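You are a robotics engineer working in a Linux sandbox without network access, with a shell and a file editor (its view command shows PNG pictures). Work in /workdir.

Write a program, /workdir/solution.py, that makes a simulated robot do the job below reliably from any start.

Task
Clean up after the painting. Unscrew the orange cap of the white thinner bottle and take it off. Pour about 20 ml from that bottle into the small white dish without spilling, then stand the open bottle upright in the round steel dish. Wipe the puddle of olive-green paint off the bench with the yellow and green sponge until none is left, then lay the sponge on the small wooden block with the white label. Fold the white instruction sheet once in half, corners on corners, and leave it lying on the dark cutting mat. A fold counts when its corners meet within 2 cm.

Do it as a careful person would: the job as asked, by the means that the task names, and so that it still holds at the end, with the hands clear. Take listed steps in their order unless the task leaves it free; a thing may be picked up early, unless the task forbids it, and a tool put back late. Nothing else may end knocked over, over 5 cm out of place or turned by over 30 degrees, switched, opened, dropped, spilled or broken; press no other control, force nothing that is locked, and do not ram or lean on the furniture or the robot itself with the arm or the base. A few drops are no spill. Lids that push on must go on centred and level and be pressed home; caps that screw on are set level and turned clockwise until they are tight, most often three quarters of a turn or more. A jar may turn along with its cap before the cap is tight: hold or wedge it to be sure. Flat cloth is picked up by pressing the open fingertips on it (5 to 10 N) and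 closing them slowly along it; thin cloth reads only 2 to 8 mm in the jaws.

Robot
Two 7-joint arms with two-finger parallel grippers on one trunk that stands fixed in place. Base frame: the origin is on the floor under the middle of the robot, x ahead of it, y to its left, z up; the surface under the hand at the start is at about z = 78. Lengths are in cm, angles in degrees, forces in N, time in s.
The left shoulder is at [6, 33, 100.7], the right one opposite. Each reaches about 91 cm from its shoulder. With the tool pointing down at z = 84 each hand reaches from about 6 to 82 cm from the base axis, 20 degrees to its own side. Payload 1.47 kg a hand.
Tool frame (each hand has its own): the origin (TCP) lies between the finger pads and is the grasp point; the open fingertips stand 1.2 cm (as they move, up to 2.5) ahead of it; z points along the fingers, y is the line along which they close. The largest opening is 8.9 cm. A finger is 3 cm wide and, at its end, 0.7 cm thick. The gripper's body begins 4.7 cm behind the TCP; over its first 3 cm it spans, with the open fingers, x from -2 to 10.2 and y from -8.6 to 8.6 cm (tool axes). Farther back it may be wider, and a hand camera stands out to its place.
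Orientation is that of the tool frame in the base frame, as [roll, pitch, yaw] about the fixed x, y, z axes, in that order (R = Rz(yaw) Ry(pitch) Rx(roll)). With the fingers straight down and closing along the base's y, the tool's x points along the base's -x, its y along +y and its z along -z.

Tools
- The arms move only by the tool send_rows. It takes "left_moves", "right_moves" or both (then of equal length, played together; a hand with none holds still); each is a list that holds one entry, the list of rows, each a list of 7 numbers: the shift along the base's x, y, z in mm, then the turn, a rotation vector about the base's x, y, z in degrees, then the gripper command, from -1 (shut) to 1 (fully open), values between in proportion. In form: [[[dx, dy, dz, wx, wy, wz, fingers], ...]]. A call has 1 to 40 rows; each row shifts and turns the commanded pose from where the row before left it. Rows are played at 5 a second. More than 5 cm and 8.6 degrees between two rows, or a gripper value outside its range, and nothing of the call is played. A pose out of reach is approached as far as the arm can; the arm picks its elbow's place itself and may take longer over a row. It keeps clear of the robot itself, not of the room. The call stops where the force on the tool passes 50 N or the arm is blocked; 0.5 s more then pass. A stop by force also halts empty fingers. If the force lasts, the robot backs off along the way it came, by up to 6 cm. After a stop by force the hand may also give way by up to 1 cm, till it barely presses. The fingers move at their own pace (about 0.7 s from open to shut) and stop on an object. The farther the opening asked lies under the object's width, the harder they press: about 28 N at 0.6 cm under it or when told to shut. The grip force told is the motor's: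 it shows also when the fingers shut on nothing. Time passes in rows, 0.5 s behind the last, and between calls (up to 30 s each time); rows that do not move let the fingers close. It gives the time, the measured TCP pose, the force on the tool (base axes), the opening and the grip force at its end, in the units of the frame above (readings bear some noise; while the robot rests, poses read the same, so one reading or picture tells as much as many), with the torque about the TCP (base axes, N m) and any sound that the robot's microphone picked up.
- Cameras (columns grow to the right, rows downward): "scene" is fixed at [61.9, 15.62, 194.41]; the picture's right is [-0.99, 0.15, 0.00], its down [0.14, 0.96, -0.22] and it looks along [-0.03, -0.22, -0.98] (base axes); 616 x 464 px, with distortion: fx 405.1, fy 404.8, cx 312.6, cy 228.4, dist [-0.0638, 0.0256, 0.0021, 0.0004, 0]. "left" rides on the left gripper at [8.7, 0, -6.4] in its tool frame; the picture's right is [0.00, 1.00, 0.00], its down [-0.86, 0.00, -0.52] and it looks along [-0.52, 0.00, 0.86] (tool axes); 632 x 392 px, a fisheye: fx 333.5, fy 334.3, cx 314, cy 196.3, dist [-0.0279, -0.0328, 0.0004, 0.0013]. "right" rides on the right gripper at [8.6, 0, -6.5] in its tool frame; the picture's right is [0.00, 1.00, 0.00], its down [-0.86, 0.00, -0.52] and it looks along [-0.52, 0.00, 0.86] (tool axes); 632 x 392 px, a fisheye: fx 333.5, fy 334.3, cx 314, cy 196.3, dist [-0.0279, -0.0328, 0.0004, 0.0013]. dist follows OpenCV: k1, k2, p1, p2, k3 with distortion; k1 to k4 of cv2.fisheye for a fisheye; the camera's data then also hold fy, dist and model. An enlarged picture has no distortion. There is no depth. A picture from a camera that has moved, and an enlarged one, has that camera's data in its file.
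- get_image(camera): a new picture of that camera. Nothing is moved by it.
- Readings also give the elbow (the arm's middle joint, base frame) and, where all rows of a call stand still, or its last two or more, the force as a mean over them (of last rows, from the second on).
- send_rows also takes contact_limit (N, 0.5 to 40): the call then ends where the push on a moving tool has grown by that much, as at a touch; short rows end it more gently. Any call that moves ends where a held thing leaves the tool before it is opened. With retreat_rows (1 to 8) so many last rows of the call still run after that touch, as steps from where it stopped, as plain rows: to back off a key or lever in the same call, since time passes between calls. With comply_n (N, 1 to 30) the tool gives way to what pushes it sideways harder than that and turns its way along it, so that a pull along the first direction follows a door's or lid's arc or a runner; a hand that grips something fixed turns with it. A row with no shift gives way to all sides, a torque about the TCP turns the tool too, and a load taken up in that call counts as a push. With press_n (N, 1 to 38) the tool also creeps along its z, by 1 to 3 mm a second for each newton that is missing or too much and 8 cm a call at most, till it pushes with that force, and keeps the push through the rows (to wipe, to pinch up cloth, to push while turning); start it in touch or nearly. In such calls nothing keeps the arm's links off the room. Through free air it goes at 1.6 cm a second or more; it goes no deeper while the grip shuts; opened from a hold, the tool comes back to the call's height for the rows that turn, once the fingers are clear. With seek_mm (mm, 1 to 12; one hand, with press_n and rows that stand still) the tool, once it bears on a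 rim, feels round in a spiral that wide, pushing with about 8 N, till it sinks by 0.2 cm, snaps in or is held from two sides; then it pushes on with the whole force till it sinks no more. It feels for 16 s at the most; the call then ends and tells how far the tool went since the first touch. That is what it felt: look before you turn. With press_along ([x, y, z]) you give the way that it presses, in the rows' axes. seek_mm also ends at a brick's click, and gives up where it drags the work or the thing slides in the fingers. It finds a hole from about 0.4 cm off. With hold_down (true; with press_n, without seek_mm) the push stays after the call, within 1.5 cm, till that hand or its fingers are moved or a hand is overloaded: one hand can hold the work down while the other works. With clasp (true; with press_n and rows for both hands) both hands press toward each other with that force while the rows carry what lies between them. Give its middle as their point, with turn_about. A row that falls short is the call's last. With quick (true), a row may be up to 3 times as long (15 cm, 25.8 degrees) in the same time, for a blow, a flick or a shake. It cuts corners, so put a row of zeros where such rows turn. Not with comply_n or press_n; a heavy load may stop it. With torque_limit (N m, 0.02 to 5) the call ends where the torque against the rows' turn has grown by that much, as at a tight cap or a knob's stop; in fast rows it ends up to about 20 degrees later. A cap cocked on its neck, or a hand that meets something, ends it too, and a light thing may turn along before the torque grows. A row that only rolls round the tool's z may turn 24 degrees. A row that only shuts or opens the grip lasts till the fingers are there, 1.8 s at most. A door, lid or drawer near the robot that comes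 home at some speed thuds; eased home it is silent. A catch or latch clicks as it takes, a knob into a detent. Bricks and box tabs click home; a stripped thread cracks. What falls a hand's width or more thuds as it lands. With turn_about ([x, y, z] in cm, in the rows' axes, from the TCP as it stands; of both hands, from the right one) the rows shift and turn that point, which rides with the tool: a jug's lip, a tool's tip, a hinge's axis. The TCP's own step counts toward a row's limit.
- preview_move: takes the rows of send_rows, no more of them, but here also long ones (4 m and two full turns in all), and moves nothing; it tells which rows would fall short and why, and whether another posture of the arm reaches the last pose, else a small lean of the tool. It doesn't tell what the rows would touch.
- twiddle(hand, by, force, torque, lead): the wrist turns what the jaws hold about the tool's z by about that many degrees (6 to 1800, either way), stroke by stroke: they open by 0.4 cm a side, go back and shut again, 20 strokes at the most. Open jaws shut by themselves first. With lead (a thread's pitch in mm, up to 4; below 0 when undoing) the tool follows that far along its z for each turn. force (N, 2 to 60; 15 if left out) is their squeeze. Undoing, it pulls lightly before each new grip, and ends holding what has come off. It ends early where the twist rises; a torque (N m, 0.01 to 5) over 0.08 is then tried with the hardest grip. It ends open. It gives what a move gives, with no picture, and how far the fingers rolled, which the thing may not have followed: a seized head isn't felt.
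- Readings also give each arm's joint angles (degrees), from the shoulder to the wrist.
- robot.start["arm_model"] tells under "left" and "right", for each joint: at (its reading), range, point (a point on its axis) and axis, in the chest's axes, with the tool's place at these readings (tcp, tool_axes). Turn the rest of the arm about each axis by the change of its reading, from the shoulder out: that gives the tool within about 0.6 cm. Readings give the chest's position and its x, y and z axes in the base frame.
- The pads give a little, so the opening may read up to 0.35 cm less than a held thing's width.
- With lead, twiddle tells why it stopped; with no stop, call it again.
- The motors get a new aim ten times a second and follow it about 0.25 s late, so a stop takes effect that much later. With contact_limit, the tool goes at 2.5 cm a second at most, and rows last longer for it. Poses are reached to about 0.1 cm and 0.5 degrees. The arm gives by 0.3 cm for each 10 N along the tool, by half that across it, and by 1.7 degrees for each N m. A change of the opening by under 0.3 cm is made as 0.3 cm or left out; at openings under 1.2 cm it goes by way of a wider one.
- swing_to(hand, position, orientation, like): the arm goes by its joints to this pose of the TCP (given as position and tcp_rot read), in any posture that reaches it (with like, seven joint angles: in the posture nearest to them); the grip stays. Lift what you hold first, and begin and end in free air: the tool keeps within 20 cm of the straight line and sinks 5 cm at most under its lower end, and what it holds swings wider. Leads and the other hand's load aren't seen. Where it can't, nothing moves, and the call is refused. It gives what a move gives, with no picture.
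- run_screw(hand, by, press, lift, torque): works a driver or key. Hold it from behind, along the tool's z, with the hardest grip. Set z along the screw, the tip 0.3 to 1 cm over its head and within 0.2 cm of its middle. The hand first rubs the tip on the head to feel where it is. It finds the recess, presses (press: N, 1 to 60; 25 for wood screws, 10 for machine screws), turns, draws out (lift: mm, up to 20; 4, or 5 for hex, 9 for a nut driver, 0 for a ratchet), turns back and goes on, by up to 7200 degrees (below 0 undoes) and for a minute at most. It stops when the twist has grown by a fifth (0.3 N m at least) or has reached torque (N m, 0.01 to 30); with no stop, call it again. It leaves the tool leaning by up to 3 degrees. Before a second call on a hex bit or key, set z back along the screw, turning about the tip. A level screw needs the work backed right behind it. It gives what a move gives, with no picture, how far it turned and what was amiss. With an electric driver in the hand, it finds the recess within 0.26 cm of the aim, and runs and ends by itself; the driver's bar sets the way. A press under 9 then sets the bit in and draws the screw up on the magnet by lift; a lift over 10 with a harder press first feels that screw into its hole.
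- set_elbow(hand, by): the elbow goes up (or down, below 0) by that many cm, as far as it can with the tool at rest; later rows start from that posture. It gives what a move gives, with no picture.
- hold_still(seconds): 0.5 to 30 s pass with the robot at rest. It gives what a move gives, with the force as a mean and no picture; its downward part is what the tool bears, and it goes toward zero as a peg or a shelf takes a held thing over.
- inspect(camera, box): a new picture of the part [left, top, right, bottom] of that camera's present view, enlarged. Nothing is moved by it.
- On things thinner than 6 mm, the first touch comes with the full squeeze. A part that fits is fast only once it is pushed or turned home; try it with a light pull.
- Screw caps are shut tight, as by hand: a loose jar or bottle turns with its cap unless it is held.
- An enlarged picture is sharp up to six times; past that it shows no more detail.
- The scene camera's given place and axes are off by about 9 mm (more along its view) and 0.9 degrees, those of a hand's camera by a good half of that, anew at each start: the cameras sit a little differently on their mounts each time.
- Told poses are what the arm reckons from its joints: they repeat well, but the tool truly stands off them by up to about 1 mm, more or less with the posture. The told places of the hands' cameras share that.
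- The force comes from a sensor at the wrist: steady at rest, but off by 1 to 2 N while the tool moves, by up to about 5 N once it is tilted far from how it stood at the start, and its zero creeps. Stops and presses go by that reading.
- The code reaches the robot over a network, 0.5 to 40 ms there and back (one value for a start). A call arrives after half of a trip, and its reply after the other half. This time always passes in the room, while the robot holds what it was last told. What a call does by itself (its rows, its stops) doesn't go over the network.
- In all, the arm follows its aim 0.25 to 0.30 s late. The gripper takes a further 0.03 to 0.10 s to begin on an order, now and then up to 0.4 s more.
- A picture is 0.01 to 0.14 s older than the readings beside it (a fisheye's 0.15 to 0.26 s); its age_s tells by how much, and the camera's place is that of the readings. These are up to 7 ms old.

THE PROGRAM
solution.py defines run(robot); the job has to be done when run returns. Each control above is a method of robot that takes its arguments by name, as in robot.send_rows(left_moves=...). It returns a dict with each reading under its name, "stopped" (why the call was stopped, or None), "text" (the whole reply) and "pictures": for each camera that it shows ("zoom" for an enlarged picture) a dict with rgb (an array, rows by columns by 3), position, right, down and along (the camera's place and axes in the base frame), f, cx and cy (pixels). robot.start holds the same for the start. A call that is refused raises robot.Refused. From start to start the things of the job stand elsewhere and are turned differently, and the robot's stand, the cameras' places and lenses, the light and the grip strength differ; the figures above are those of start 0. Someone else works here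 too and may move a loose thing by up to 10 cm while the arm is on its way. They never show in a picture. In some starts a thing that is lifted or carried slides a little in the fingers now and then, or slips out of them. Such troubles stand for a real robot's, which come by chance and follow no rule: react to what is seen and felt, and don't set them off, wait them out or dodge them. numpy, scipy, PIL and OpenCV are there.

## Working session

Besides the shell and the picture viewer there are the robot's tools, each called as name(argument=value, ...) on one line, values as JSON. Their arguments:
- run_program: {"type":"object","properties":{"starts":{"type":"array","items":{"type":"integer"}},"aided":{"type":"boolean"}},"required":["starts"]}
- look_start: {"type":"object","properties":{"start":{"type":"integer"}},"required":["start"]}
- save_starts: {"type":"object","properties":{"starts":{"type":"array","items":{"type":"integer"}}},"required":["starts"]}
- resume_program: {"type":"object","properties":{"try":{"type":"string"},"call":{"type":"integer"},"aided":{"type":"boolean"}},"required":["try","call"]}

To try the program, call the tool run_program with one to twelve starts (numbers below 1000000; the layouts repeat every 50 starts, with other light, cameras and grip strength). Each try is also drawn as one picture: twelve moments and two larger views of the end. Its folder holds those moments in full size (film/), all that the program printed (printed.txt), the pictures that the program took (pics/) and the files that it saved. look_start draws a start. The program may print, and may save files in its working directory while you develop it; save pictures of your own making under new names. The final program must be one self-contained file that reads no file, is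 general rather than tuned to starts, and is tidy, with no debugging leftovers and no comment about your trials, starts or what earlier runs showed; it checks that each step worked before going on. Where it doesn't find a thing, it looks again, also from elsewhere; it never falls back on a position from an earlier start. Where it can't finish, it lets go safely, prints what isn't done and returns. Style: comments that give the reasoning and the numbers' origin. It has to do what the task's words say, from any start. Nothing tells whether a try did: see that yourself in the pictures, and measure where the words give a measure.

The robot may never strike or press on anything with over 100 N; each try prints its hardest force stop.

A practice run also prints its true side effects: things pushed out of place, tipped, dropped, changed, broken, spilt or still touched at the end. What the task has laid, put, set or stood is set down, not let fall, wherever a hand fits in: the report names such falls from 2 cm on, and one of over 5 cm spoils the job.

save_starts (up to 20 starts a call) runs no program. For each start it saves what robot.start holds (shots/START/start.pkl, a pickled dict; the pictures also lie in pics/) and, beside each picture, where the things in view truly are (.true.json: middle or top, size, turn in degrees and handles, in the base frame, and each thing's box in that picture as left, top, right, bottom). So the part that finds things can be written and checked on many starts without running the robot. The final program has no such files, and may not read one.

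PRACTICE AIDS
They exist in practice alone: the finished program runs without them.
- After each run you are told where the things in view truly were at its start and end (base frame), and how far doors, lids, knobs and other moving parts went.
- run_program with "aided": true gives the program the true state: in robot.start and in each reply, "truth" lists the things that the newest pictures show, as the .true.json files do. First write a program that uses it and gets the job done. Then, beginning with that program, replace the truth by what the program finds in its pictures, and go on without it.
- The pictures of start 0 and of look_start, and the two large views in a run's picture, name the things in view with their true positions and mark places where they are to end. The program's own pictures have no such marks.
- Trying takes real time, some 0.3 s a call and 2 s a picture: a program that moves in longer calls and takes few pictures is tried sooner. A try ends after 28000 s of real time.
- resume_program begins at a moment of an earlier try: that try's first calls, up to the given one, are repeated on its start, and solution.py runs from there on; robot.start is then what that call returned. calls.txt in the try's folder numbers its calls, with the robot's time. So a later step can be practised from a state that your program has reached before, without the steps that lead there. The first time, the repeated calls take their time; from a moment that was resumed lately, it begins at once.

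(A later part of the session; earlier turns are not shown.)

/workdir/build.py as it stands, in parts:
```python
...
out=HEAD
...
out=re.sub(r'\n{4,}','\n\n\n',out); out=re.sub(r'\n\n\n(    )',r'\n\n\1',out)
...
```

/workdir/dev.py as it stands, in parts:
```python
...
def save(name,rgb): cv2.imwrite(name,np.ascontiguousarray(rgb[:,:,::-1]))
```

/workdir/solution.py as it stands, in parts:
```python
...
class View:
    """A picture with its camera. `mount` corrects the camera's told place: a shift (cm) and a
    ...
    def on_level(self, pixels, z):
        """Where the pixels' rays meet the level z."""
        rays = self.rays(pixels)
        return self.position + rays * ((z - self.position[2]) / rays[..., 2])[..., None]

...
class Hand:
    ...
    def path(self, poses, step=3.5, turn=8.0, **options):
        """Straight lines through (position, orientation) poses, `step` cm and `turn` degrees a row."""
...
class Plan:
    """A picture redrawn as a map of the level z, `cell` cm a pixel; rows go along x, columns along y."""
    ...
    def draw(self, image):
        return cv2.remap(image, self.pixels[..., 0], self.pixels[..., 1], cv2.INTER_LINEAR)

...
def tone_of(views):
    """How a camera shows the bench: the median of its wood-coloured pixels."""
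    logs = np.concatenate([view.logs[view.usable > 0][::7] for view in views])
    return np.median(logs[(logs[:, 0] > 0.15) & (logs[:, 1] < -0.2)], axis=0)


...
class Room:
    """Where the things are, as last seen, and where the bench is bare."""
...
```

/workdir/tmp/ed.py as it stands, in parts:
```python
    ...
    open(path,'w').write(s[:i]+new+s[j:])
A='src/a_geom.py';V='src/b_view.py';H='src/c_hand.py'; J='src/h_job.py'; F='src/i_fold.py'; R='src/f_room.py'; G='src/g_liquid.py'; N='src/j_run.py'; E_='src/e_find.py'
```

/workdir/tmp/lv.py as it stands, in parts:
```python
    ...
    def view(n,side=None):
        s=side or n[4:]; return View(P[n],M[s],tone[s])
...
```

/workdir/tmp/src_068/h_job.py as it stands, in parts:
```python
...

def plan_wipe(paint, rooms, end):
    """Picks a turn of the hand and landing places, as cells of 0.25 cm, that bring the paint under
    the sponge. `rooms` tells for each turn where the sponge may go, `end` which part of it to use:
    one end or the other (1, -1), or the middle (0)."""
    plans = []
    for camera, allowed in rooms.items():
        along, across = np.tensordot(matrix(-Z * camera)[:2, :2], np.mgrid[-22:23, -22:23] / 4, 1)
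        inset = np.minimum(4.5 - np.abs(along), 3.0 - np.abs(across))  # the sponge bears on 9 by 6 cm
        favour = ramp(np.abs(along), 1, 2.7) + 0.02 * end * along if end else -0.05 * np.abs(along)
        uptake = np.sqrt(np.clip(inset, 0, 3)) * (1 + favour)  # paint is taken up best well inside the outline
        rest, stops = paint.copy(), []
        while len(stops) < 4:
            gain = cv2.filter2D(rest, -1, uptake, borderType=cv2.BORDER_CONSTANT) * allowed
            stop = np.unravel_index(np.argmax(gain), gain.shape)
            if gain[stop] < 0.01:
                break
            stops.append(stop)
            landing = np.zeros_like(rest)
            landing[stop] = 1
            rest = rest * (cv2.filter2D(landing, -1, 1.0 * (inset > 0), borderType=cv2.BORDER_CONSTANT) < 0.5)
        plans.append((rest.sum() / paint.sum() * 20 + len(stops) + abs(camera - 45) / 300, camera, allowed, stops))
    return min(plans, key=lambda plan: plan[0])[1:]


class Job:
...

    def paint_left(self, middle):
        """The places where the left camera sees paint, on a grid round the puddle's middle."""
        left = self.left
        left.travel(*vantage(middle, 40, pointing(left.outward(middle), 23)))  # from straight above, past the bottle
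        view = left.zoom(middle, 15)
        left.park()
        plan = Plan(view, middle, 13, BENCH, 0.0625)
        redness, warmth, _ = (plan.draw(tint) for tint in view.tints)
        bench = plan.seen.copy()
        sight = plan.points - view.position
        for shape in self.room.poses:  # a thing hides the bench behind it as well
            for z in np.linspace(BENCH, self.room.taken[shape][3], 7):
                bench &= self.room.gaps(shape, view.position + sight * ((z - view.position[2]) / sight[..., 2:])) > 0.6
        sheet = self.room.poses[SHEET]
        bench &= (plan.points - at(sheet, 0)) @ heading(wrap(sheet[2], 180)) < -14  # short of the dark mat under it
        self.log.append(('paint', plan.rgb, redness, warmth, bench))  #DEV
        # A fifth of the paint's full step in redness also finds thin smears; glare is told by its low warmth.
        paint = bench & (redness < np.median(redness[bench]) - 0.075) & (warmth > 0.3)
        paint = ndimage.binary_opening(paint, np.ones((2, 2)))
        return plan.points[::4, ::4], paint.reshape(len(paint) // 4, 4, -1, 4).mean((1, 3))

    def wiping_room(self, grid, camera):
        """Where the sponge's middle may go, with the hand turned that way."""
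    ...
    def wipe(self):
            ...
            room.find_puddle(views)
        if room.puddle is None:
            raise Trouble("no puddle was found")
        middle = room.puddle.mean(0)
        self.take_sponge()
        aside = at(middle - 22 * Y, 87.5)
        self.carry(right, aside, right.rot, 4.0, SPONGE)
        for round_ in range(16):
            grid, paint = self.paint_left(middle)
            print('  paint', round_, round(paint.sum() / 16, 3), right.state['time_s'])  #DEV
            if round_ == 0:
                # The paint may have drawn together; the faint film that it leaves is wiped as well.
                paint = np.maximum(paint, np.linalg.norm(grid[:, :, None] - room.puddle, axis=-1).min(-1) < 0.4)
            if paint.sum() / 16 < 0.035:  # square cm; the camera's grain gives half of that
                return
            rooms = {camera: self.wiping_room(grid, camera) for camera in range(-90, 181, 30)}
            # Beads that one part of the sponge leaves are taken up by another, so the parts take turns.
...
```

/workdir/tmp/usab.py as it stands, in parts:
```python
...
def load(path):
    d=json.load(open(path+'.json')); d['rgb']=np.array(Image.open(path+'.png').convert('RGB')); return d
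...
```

View /workdir/tmp/m1.png

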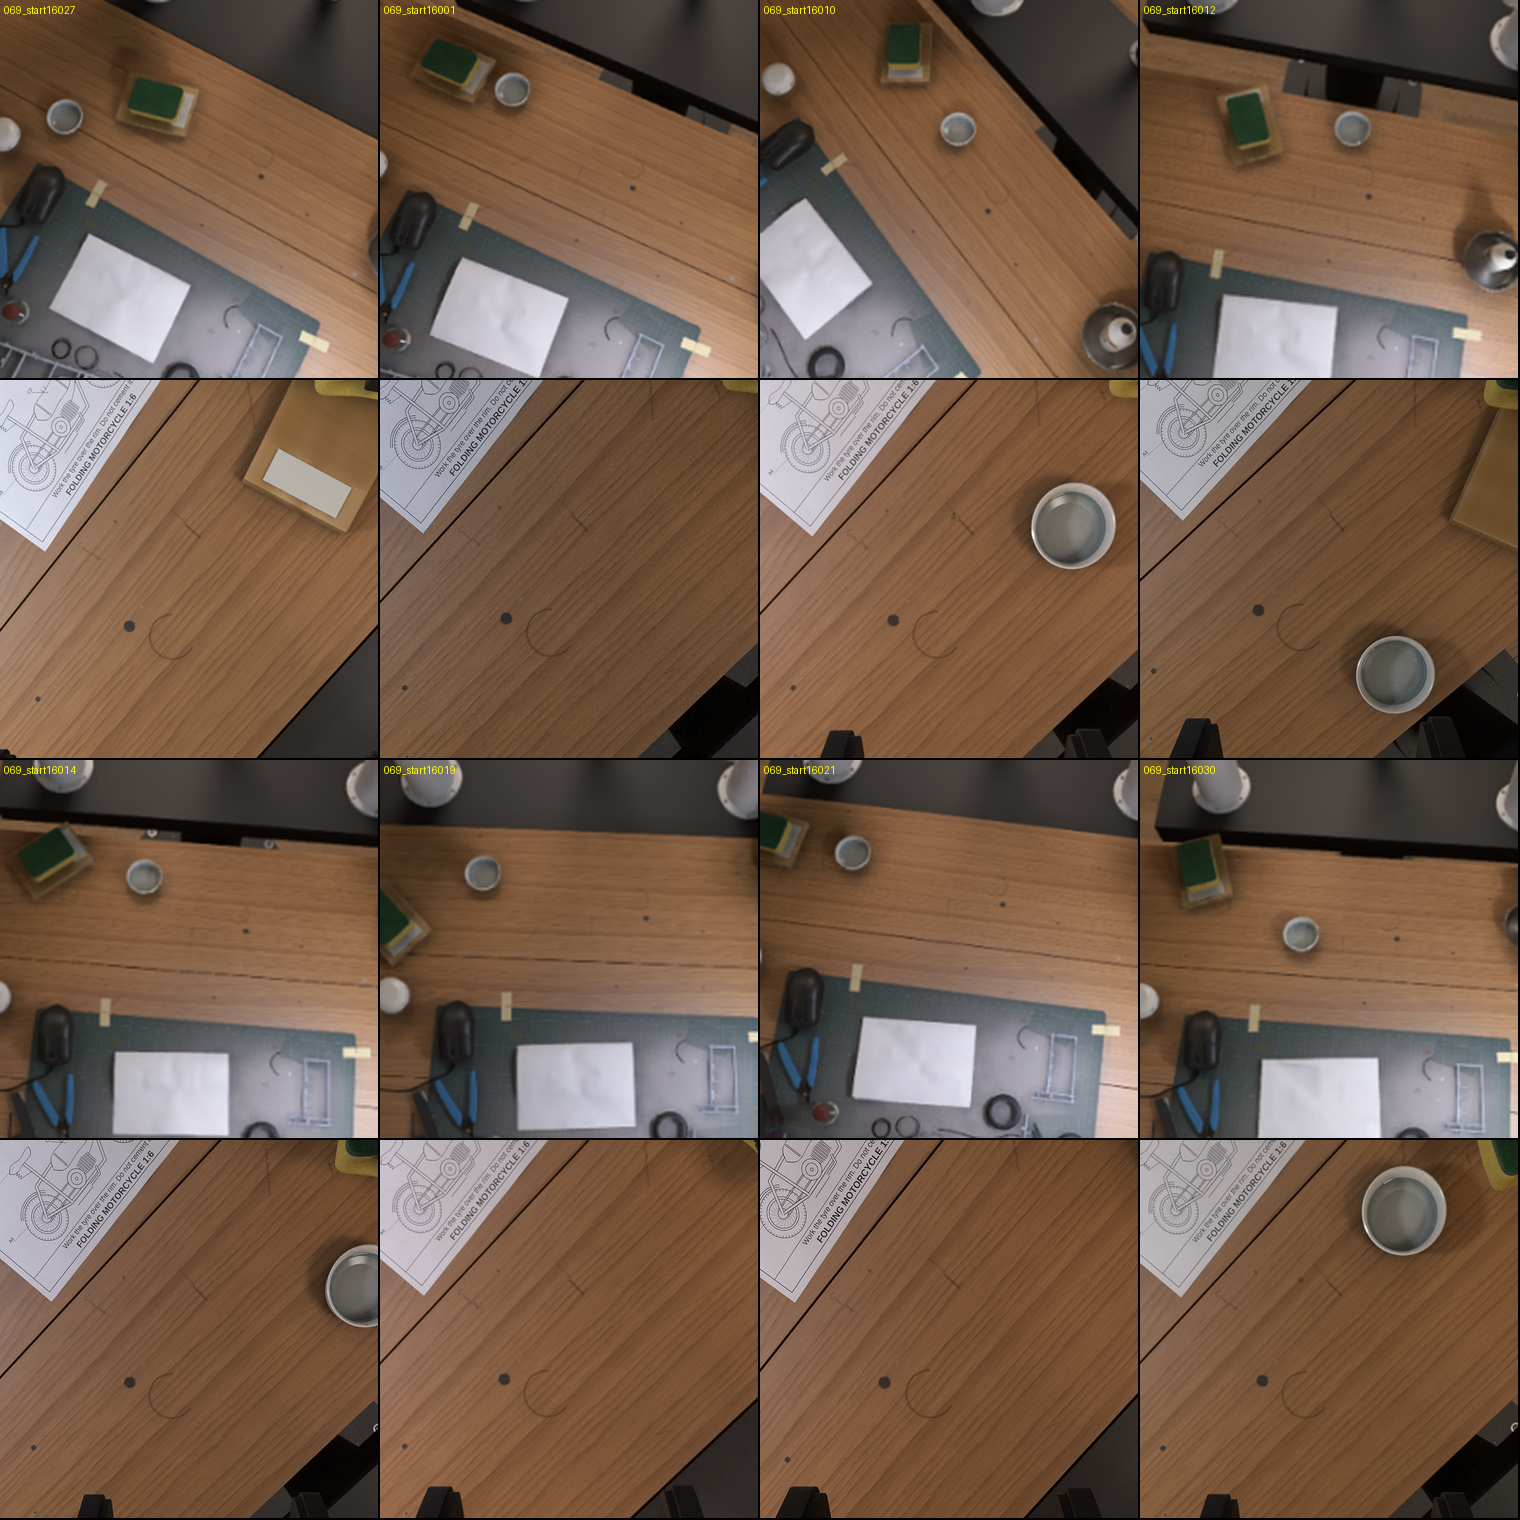

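View /workdir/tmp/m2.png

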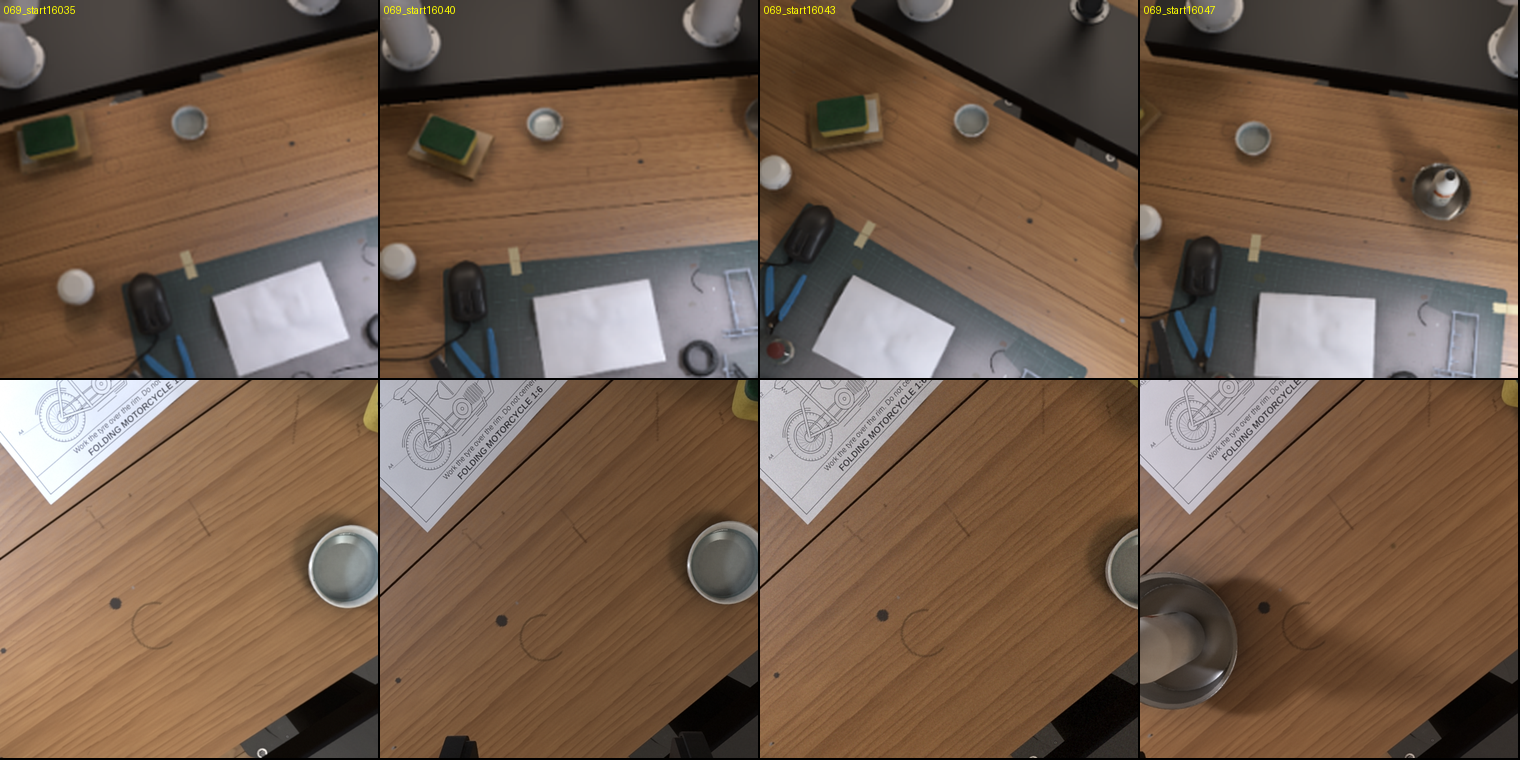

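```bash
cd /workdir && python - <<'E'
import glob, json, numpy as np
from PIL import Image, ImageDraw
spots={'069_start16010':(955-760,516-380),'069_start16030':(1300-1140,1280-1140),'069_start16047':(1393-1140,546-380)}
W=Image.new('RGB',(4*400,3*400))
for r,(name,(u,v)) in enumerate(spots.items()):
    zs=sorted(glob.glob(f'runs/{name}/pics/*_zoom.png'))
    last=Image.open(zs[-1]); s=last.size[0]/378
    cam=json.load(open(zs[-1][:-4]+'.json'))
    same=[z for z in zs if abs(json.load(open(z[:-4]+'.json'))['f']-cam['f'])<0.05*cam['f'] and np.linalg.norm(np.subtract(json.load(open(z[:-4]+'.json'))['position'],cam['position']))<2]
    print(name,last.size,cam['f'],cam['position'],[z.split('/')[-1] for z in same], 'cm/px',(cam['position'][2]-78)/cam['f'])
    for c,z in enumerate(same[-4:]):
        im=Image.open(z).convert('RGB').crop((int(u*s-50),int(v*s-50),int(u*s+50),int(v*s+50))).resize((398,398),Image.BICUBIC)
        ImageDraw.Draw(im).text((4,4),name+' '+z.split('/')[-1],fill='yellow'); W.paste(im,(400*c,400*r))
W.save('tmp/m.png')
E
cat tmp/showpaint2.py; ls tmp/*.pkl
```

```text
069_start16010 (632, 632) 749.6 [38.02, 1.21, 117.96] ['174_zoom.png', '201_zoom.png'] cm/px 0.053308431163287075
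069_start16030 (632, 632) 750.4 [37.89, 1.07, 117.96] ['174_zoom.png', '203_zoom.png'] cm/px 0.05325159914712153
069_start16047 (632, 632) 749.6 [38.0, 5.99, 117.96] ['192_zoom.png', '220_zoom.png'] cm/px 0.053308431163287075
import pickle,cv2,numpy as np,sys
from scipy import ndimage
log=[e for e in pickle.load(open(f'/workdir/runs/{sys.argv[1]}/log.pkl','rb')) if isinstance(e[0],str) and e[0]=='paint']
ims=[]
for k,e in enumerate(log):
    _,rgb,redness,warmth,bench=e
    im=np.clip(rgb*(130/np.median(rgb[...,0])),0,255).astype(np.uint8)
    paint = bench & (redness < np.median(redness[bench]) - 0.075) & (warmth > 0.3)
    paint = ndimage.binary_opening(paint, np.ones((2, 2)))
    ring=ndimage.binary_dilation(paint,iterations=8)&~ndimage.binary_dilation(paint,iterations=7)
    im[ring]=(0,255,255); im=np.ascontiguousarray(im[8:-8,8:-8]); cv2.putText(im,str(k),(5,20),0,0.7,(255,255,0),2); ims.append(im)
while len(ims)%4: ims.append(np.zeros_like(ims[0]))
cv2.imwrite('/workdir/tmp/m.png',np.vstack([np.hstack(ims[i:i+4]) for i in range(0,len(ims),4)])[:,:,::-1])
tmp/alltruth.pkl
tmp/mounts.pkl
tmp/mouthfits.pkl
```

View /workdir/tmp/m.png

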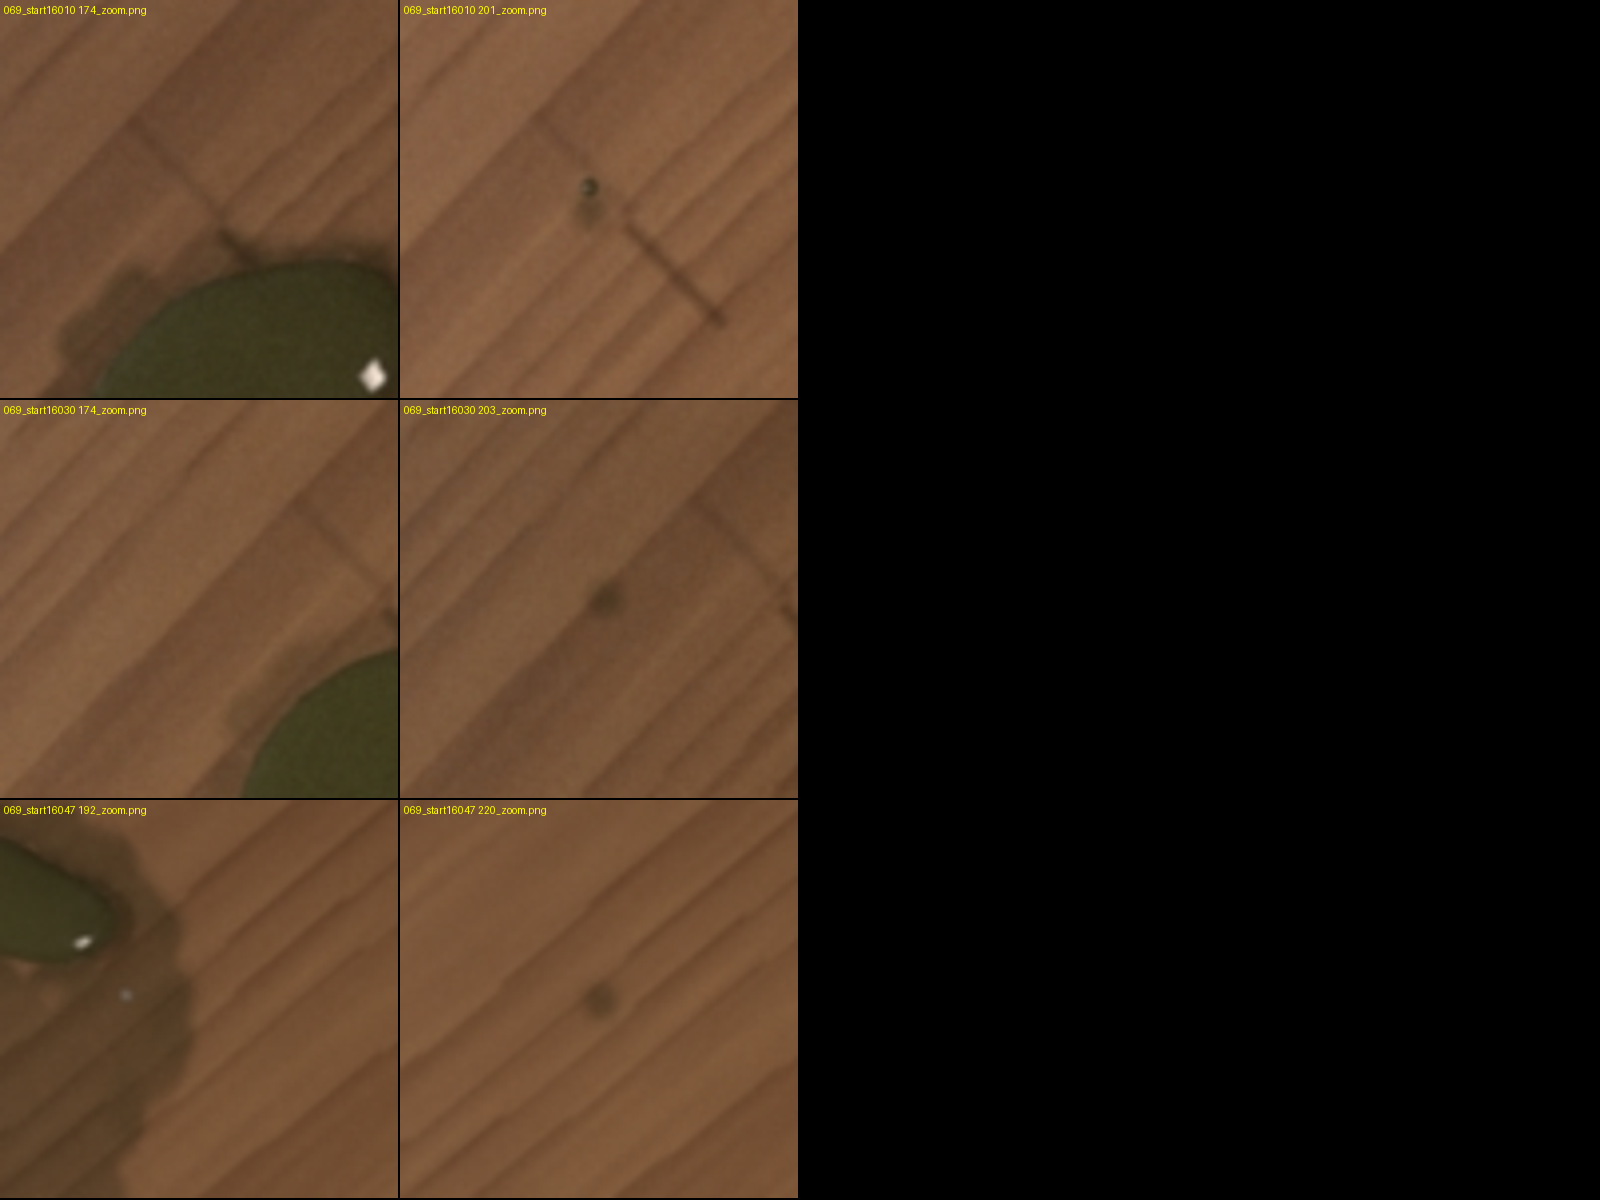

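```bash
cd /workdir && cat > tmp/specks.py <<'E'
import sys,glob,json,numpy as np,cv2
sys.path.insert(0,'/workdir')
import solution as S
from PIL import Image,ImageDraw
from scipy import ndimage
rows=[]
for d in sorted(glob.glob('runs/06[689]_start*')):
    z=sorted(glob.glob(d+'/pics/*_zoom.png'))[-1]; cam=json.load(open(z[:-4]+'.json')); cam['rgb']=np.array(Image.open(z).convert('RGB'))
    v=S.View(cam); v=S.View(cam,tone=S.tone_of([v]))
    mid=v.on_level(np.array([316.,316.]),78); plan=S.Plan(v,mid,13,78,0.0625)
    r,w,l=(plan.draw(t) for t in v.tints)
    woodish=(np.abs(ndimage.median_filter(r[::4,::4],9)-np.median(r))<0.035)&(ndimage.median_filter(w[::4,::4],9)>0.55)
    ok=ndimage.binary_erosion(np.kron(woodish,np.ones((4,4)))>0,iterations=12)&plan.seen
    def dip(a):
        back=cv2.resize(ndimage.median_filter(a[::2,::2],13),a.shape[::-1])
        return back-cv2.GaussianBlur(a,(0,0),1.5)
    dr,dw,dl=dip(r),dip(w),dip(l)
    pk=np.argwhere((dr==ndimage.maximum_filter(dr,15))&ok&(dr>0.022))
    pk=sorted(map(tuple,pk),key=lambda p:-dr[p])[:6]
    rows.append((d,plan,[(p,dr[p],dw[p],dl[p]) for p in pk]))
W=Image.new('RGB',(3*6*100,12*100))
for i,(d,plan,pk) in enumerate(rows):
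    for j,(p,a,b,c) in enumerate(pk):
        im=np.clip(plan.rgb*(150/np.median(plan.rgb[...,0])),0,255).astype(np.uint8)
        t=Image.fromarray(im).crop((p[1]-16,p[0]-16,p[1]+16,p[0]+16)).resize((98,98),Image.BICUBIC)
        D=ImageDraw.Draw(t); D.text((2,1),d[-5:] if j==0 else '',fill='yellow'); D.text((2,86),f'{a*1000:.0f} {b*1000:.0f} {c*1000:.0f}',fill='white')
        W.paste(t,(600*(i//12)+100*j,100*(i%12)))
W.save('tmp/m.png')
E
python tmp/specks.py
```

```text
(no output)
```

View /workdir/tmp/m.png

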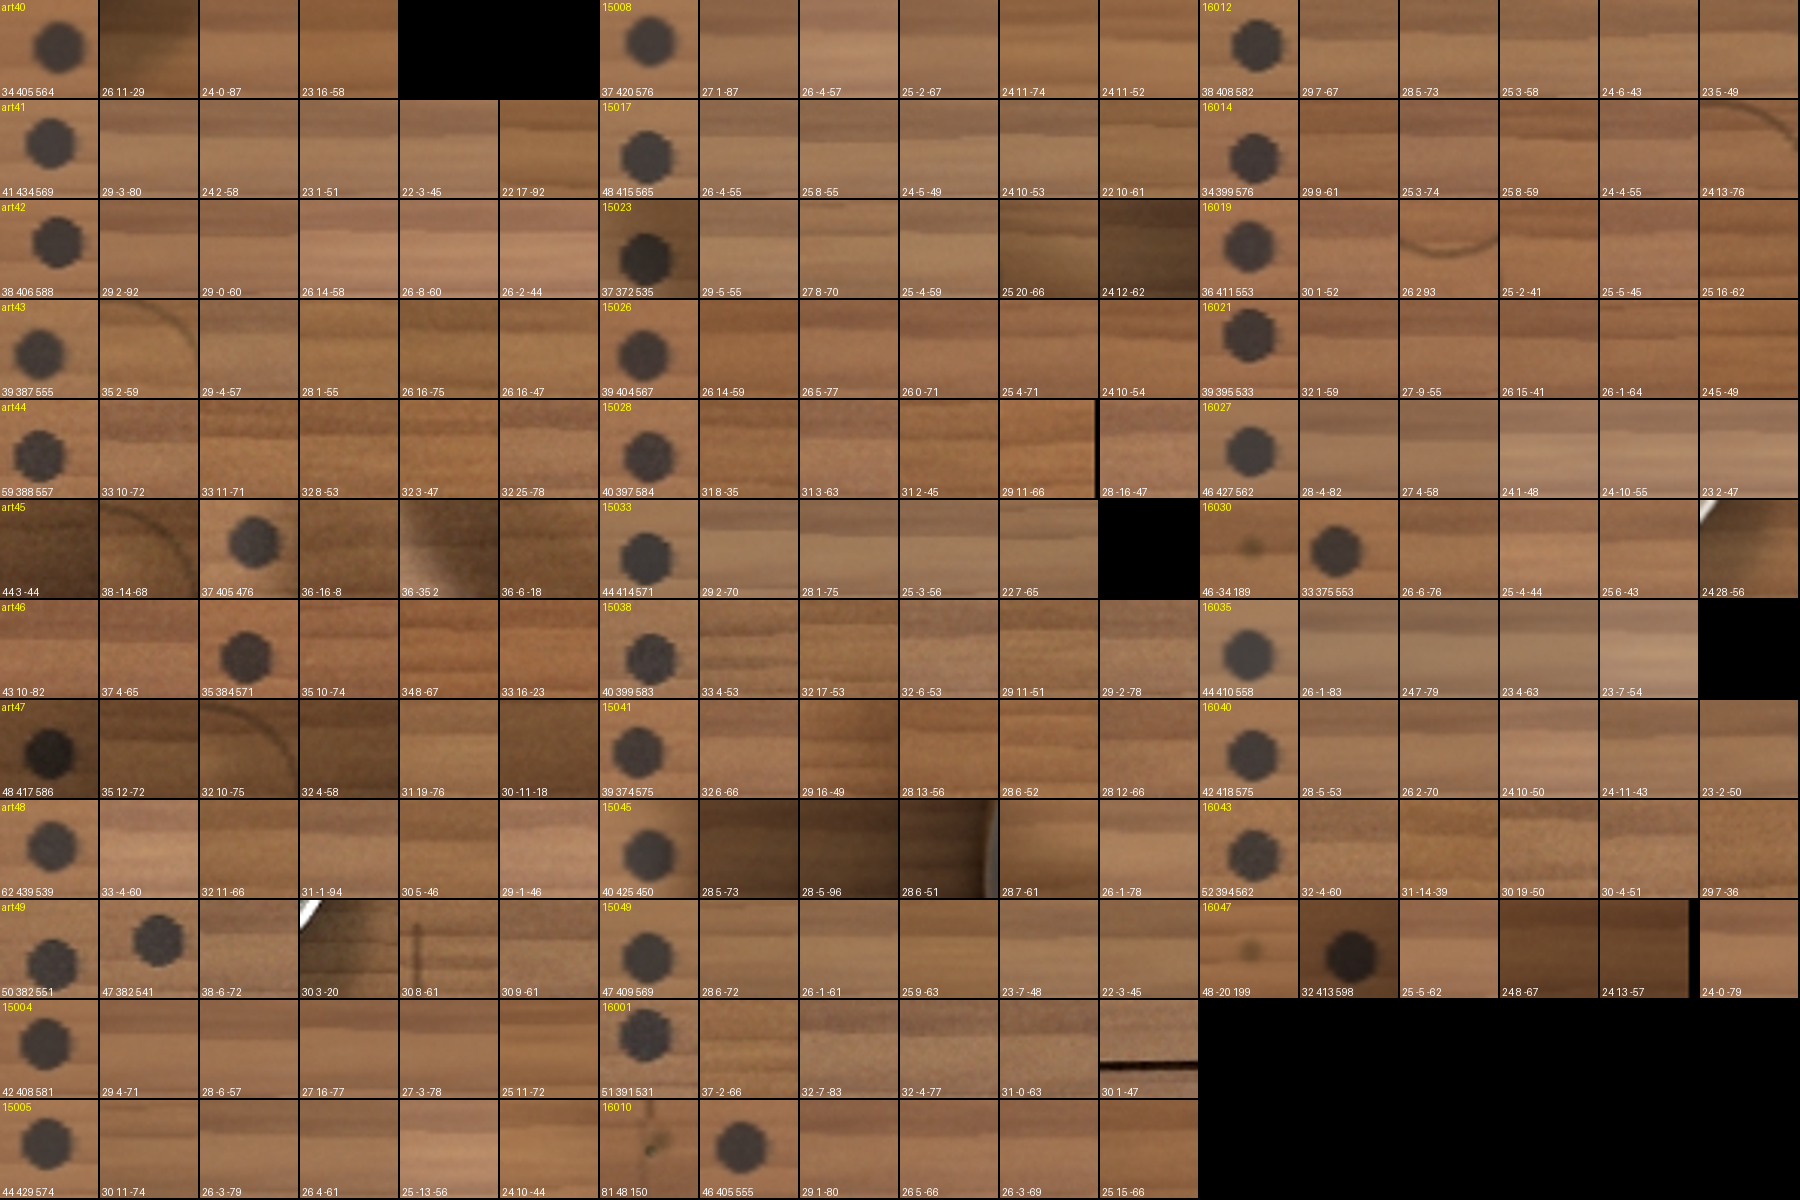

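```bash
cd /workdir && python - <<'E'
p='src/h_job.py'; s=open(p).read()
def rep(a,b):
    global s
    assert s.count(a)==1,(a,s.count(a)); s=s.replace(a,b)
rep('''def plan_wipe(paint, rooms, end):''','''def specks(redness, warmth, light):
    """Faint specks of paint on a map of the bench, 16 cells a cm. They are less red than the wood round
    them by 0.045 and darker by 0.15; the grain is never both, and grey marks have lost their warmth."""
    def dip(tint):
        around = cv2.resize(ndimage.median_filter(tint[::2, ::2], 13), tint.shape[::-1])
        return around - cv2.GaussianBlur(tint, (0, 0), 1.5)

    marks = ndimage.binary_dilation((dip(warmth) > 0.15) | (warmth < 0.3), iterations=6)
    cores = ndimage.binary_opening((dip(redness) > 0.027) & (dip(light) > 0.11) & ~marks, np.ones((2, 2)))
    return ndimage.binary_dilation(cores, iterations=2)  # out to a speck's true size, 0.4 cm


def plan_wipe(paint, rooms, end):''')
rep('''    def paint_left(self, middle):
        """The places where the left camera sees paint, on a grid round the puddle's middle."""''','''    def paint_left(self, middle, faint):
        """The places where the left camera sees paint, on a grid round the puddle's middle; with
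        `faint`, the faintest specks too."""''')
rep("redness, warmth, _ = (plan.draw(tint) for tint in view.tints)","redness, warmth, light = (plan.draw(tint) for tint in view.tints)")
rep('''        paint = ndimage.binary_opening(paint, np.ones((2, 2)))
''','''        paint = ndimage.binary_opening(paint, np.ones((2, 2)))
        if faint:
            paint |= bench & specks(redness, warmth, light)
''')
rep("grid, paint = self.paint_left(middle)","grid, paint = self.paint_left(middle, faint=round_ < 8)  # what outlasts that is a mark in the wood")
open(p,'w').write(s)
E
grep -n "DEV" src/h_job.py | grep -i paint; python build.py && cat > tmp/specks2.py <<'E'
import sys,glob,json,numpy as np,cv2,time
sys.path.insert(0,'/workdir')
import solution as S
from PIL import Image,ImageDraw
from scipy import ndimage
from multiprocessing import Pool
def one(d):
    zs=sorted(glob.glob(d+'/pics/*_zoom.png'))
    if not zs: return d,None
    z=zs[-1]; cam=json.load(open(z[:-4]+'.json'))
    if not(700<cam['f']<800 and abs(cam['position'][2]-118)<1): return d,None
    cam['rgb']=np.array(Image.open(z).convert('RGB'))
    v=S.View(cam); v=S.View(cam,tone=S.tone_of([v]))
    mid=v.on_level(np.array([316.,316.]),78); plan=S.Plan(v,mid,13,78,0.0625)
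    sp=S.specks(*(plan.draw(t) for t in v.tints))&plan.seen
    lab,n=ndimage.label(sp); im=np.clip(plan.rgb*(150/np.median(plan.rgb[...,0])),0,255).astype(np.uint8); out=[]
    for k in range(1,n+1):
        p=np.argwhere(lab==k).mean(0).astype(int)
        out.append((Image.fromarray(im).crop((p[1]-24,p[0]-24,p[1]+24,p[0]+24)).resize((98,98),Image.BICUBIC),(lab==k).sum(),np.hypot(*(p-208))/16))
    return d,out
if __name__=='__main__':
    res=[r for r in Pool(4).map(one,sorted(glob.glob('runs/06[5689]_start*')+glob.glob('runs/05[5-9]_start*'))) if r[1] is not None]
    tiles=[(d,*t) for d,o in res for t in o]; print(len(res),'pictures',len(tiles),'hits in',sum(bool(o) for d,o in res))
    W=Image.new('RGB',(1600,100*((min(len(tiles),176)+15)//16)))
    for i,(d,t,a,r) in enumerate(tiles[:176]):
        D=ImageDraw.Draw(t); D.text((2,1),d[5:8]+' '+d[14:],fill='yellow'); D.text((2,86),f'{a} r{r:.0f}',fill='white'); W.paste(t,(100*(i%16),100*(i//16)))
    W.save('tmp/m.png')
E
python tmp/specks2.py
```

```text
586:        self.log.append(('paint', plan.rgb, redness, warmth, bench))  #DEV
621:            print('  paint', round_, round(paint.sum() / 16, 3), right.state['time_s'])  #DEV
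72 pictures 22 hits in 18
```

View /workdir/tmp/m.png

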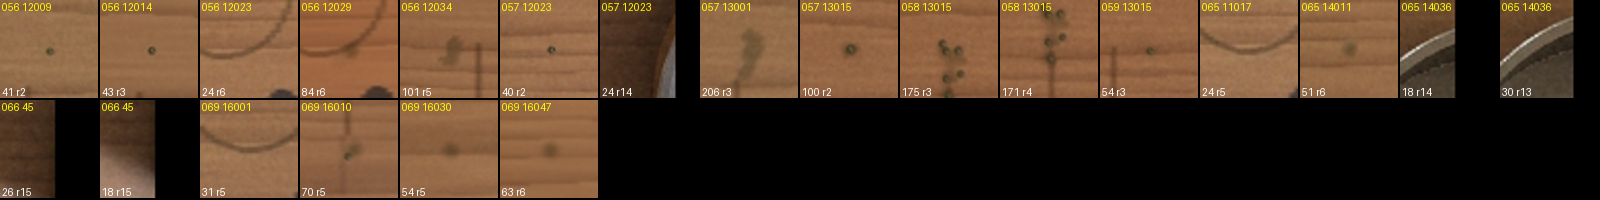

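```bash
cd /workdir && python - <<'E'
p='src/h_job.py'; s=open(p).read()
def rep(a,b):
    global s
    assert s.count(a)==1,(a,s.count(a)); s=s.replace(a,b)
rep('''    return ndimage.binary_dilation(cores, iterations=2)  # out to a speck's true size, 0.4 cm
''','''    labels, _ = ndimage.label(ndimage.binary_dilation(cores, iterations=2))
    # A speck is 0.4 cm or more across, which makes 40 cells; a thin scratch or the camera's grain gives 30.
    return (labels > 0) & (np.bincount(labels.ravel())[labels] > 35)
''')
rep('''    def paint_left(self, middle, faint):
        """The places where the left camera sees paint, on a grid round the puddle's middle; with
        `faint`, the faintest specks too."""''','''    def paint_left(self, middle):
        """The places where the left camera sees paint, on a grid round the puddle's middle."""''')
rep('''        paint = ndimage.binary_opening(paint, np.ones((2, 2)))
        if faint:
            paint |= bench & specks(redness, warmth, light)
''','''        paint = ndimage.binary_opening(paint, np.ones((2, 2))) | (bench & specks(redness, warmth, light))
''')
rep("grid, paint = self.paint_left(middle, faint=round_ < 8)  # what outlasts that is a mark in the wood","grid, paint = self.paint_left(middle)")
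open(p,'w').write(s)
E
python build.py && python -c "import solution" && diff tmp/solution_068.py solution.py; awk 'length>120' solution.py | wc -l; grep -cE "DEV|open\(|pickle|truth" solution.py; python tmp/specks2.py; python - <<'E'
# the real paint_left on a saved picture, with the arm stubbed out
import sys,json,numpy as np,types,time
sys.path.insert(0,'/workdir')
import solution as S
from PIL import Image
for d,z,sheet in (('069_start16030','203',[65.7,-2.5,4.]),('069_start16030','174',[65.7,-2.5,4.]),('069_start16047','220',[65.7,2.5,4.]),('069_start16010','201',[65.7,-2.5,4.])):
    f=f'/workdir/runs/{d}/pics/{z}_zoom'; cam=json.load(open(f+'.json')); cam['rgb']=np.array(Image.open(f+'.png').convert('RGB'))
    v=S.View(cam); v=S.View(cam,tone=S.tone_of([v]))
    job=S.Job.__new__(S.Job); job.room=S.Room(); job.room.poses[S.SHEET]=np.array(sheet)
    job.left=types.SimpleNamespace(travel=lambda*a:0,outward=lambda p:0,zoom=lambda*a:v,park=lambda:0)
    t=time.time(); grid,paint=job.paint_left(v.on_level(np.array([316.,316.]),78))
    rooms={c:job.wiping_room(grid,c) for c in range(-90,181,30)}
    print(d,z,round(paint.sum()/16,3),round(time.time()-t,2),[(lambda r:(r[0],[grid[s].round(1).tolist() for s in r[2]]))(S.plan_wipe(paint,rooms,e)) for e in (0,)])
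E
cp solution.py tmp/solution_070.py
```

```text
884a885,898
> def specks(redness, warmth, light):
>     """Faint specks of paint on a map of the bench, 16 cells a cm. They are less red than the wood round
>     them by 0.045 and darker by 0.15; the grain is never both, and grey marks have lost their warmth."""
>     def dip(tint):
>         around = cv2.resize(ndimage.median_filter(tint[::2, ::2], 13), tint.shape[::-1])
>         return around - cv2.GaussianBlur(tint, (0, 0), 1.5)
> 
>     marks = ndimage.binary_dilation((dip(warmth) > 0.15) | (warmth < 0.3), iterations=6)
>     cores = ndimage.binary_opening((dip(redness) > 0.027) & (dip(light) > 0.11) & ~marks, np.ones((2, 2)))
>     labels, _ = ndimage.label(ndimage.binary_dilation(cores, iterations=2))
>     # A speck is 0.4 cm or more across, which makes 40 cells; a thin scratch or the camera's grain gives 30.
>     return (labels > 0) & (np.bincount(labels.ravel())[labels] > 35)
> 
> 
1421c1435
<         redness, warmth, _ = (plan.draw(tint) for tint in view.tints)
---
>         redness, warmth, light = (plan.draw(tint) for tint in view.tints)
1431c1445
<         paint = ndimage.binary_opening(paint, np.ones((2, 2)))
---
>         paint = ndimage.binary_opening(paint, np.ones((2, 2))) | (bench & specks(redness, warmth, light))
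0
0
72 pictures 14 hits in 13
069_start16030 203 0.211 1.72 [(30, [[43.7, -1.3, 78.0]])]
069_start16030 174 39.102 1.58 [(30, [[37.5, 1.7, 78.0], [40.0, -2.1, 78.0], [35.5, 4.2, 78.0]])]
069_start16047 220 6.875 1.52 [(30, [[40.7, 16.0, 78.0], [46.9, 17.5, 78.0], [36.9, -0.7, 78.0]])]
069_start16010 201 0.273 1.59 [(30, [[42.0, -3.3, 78.0]])]
```

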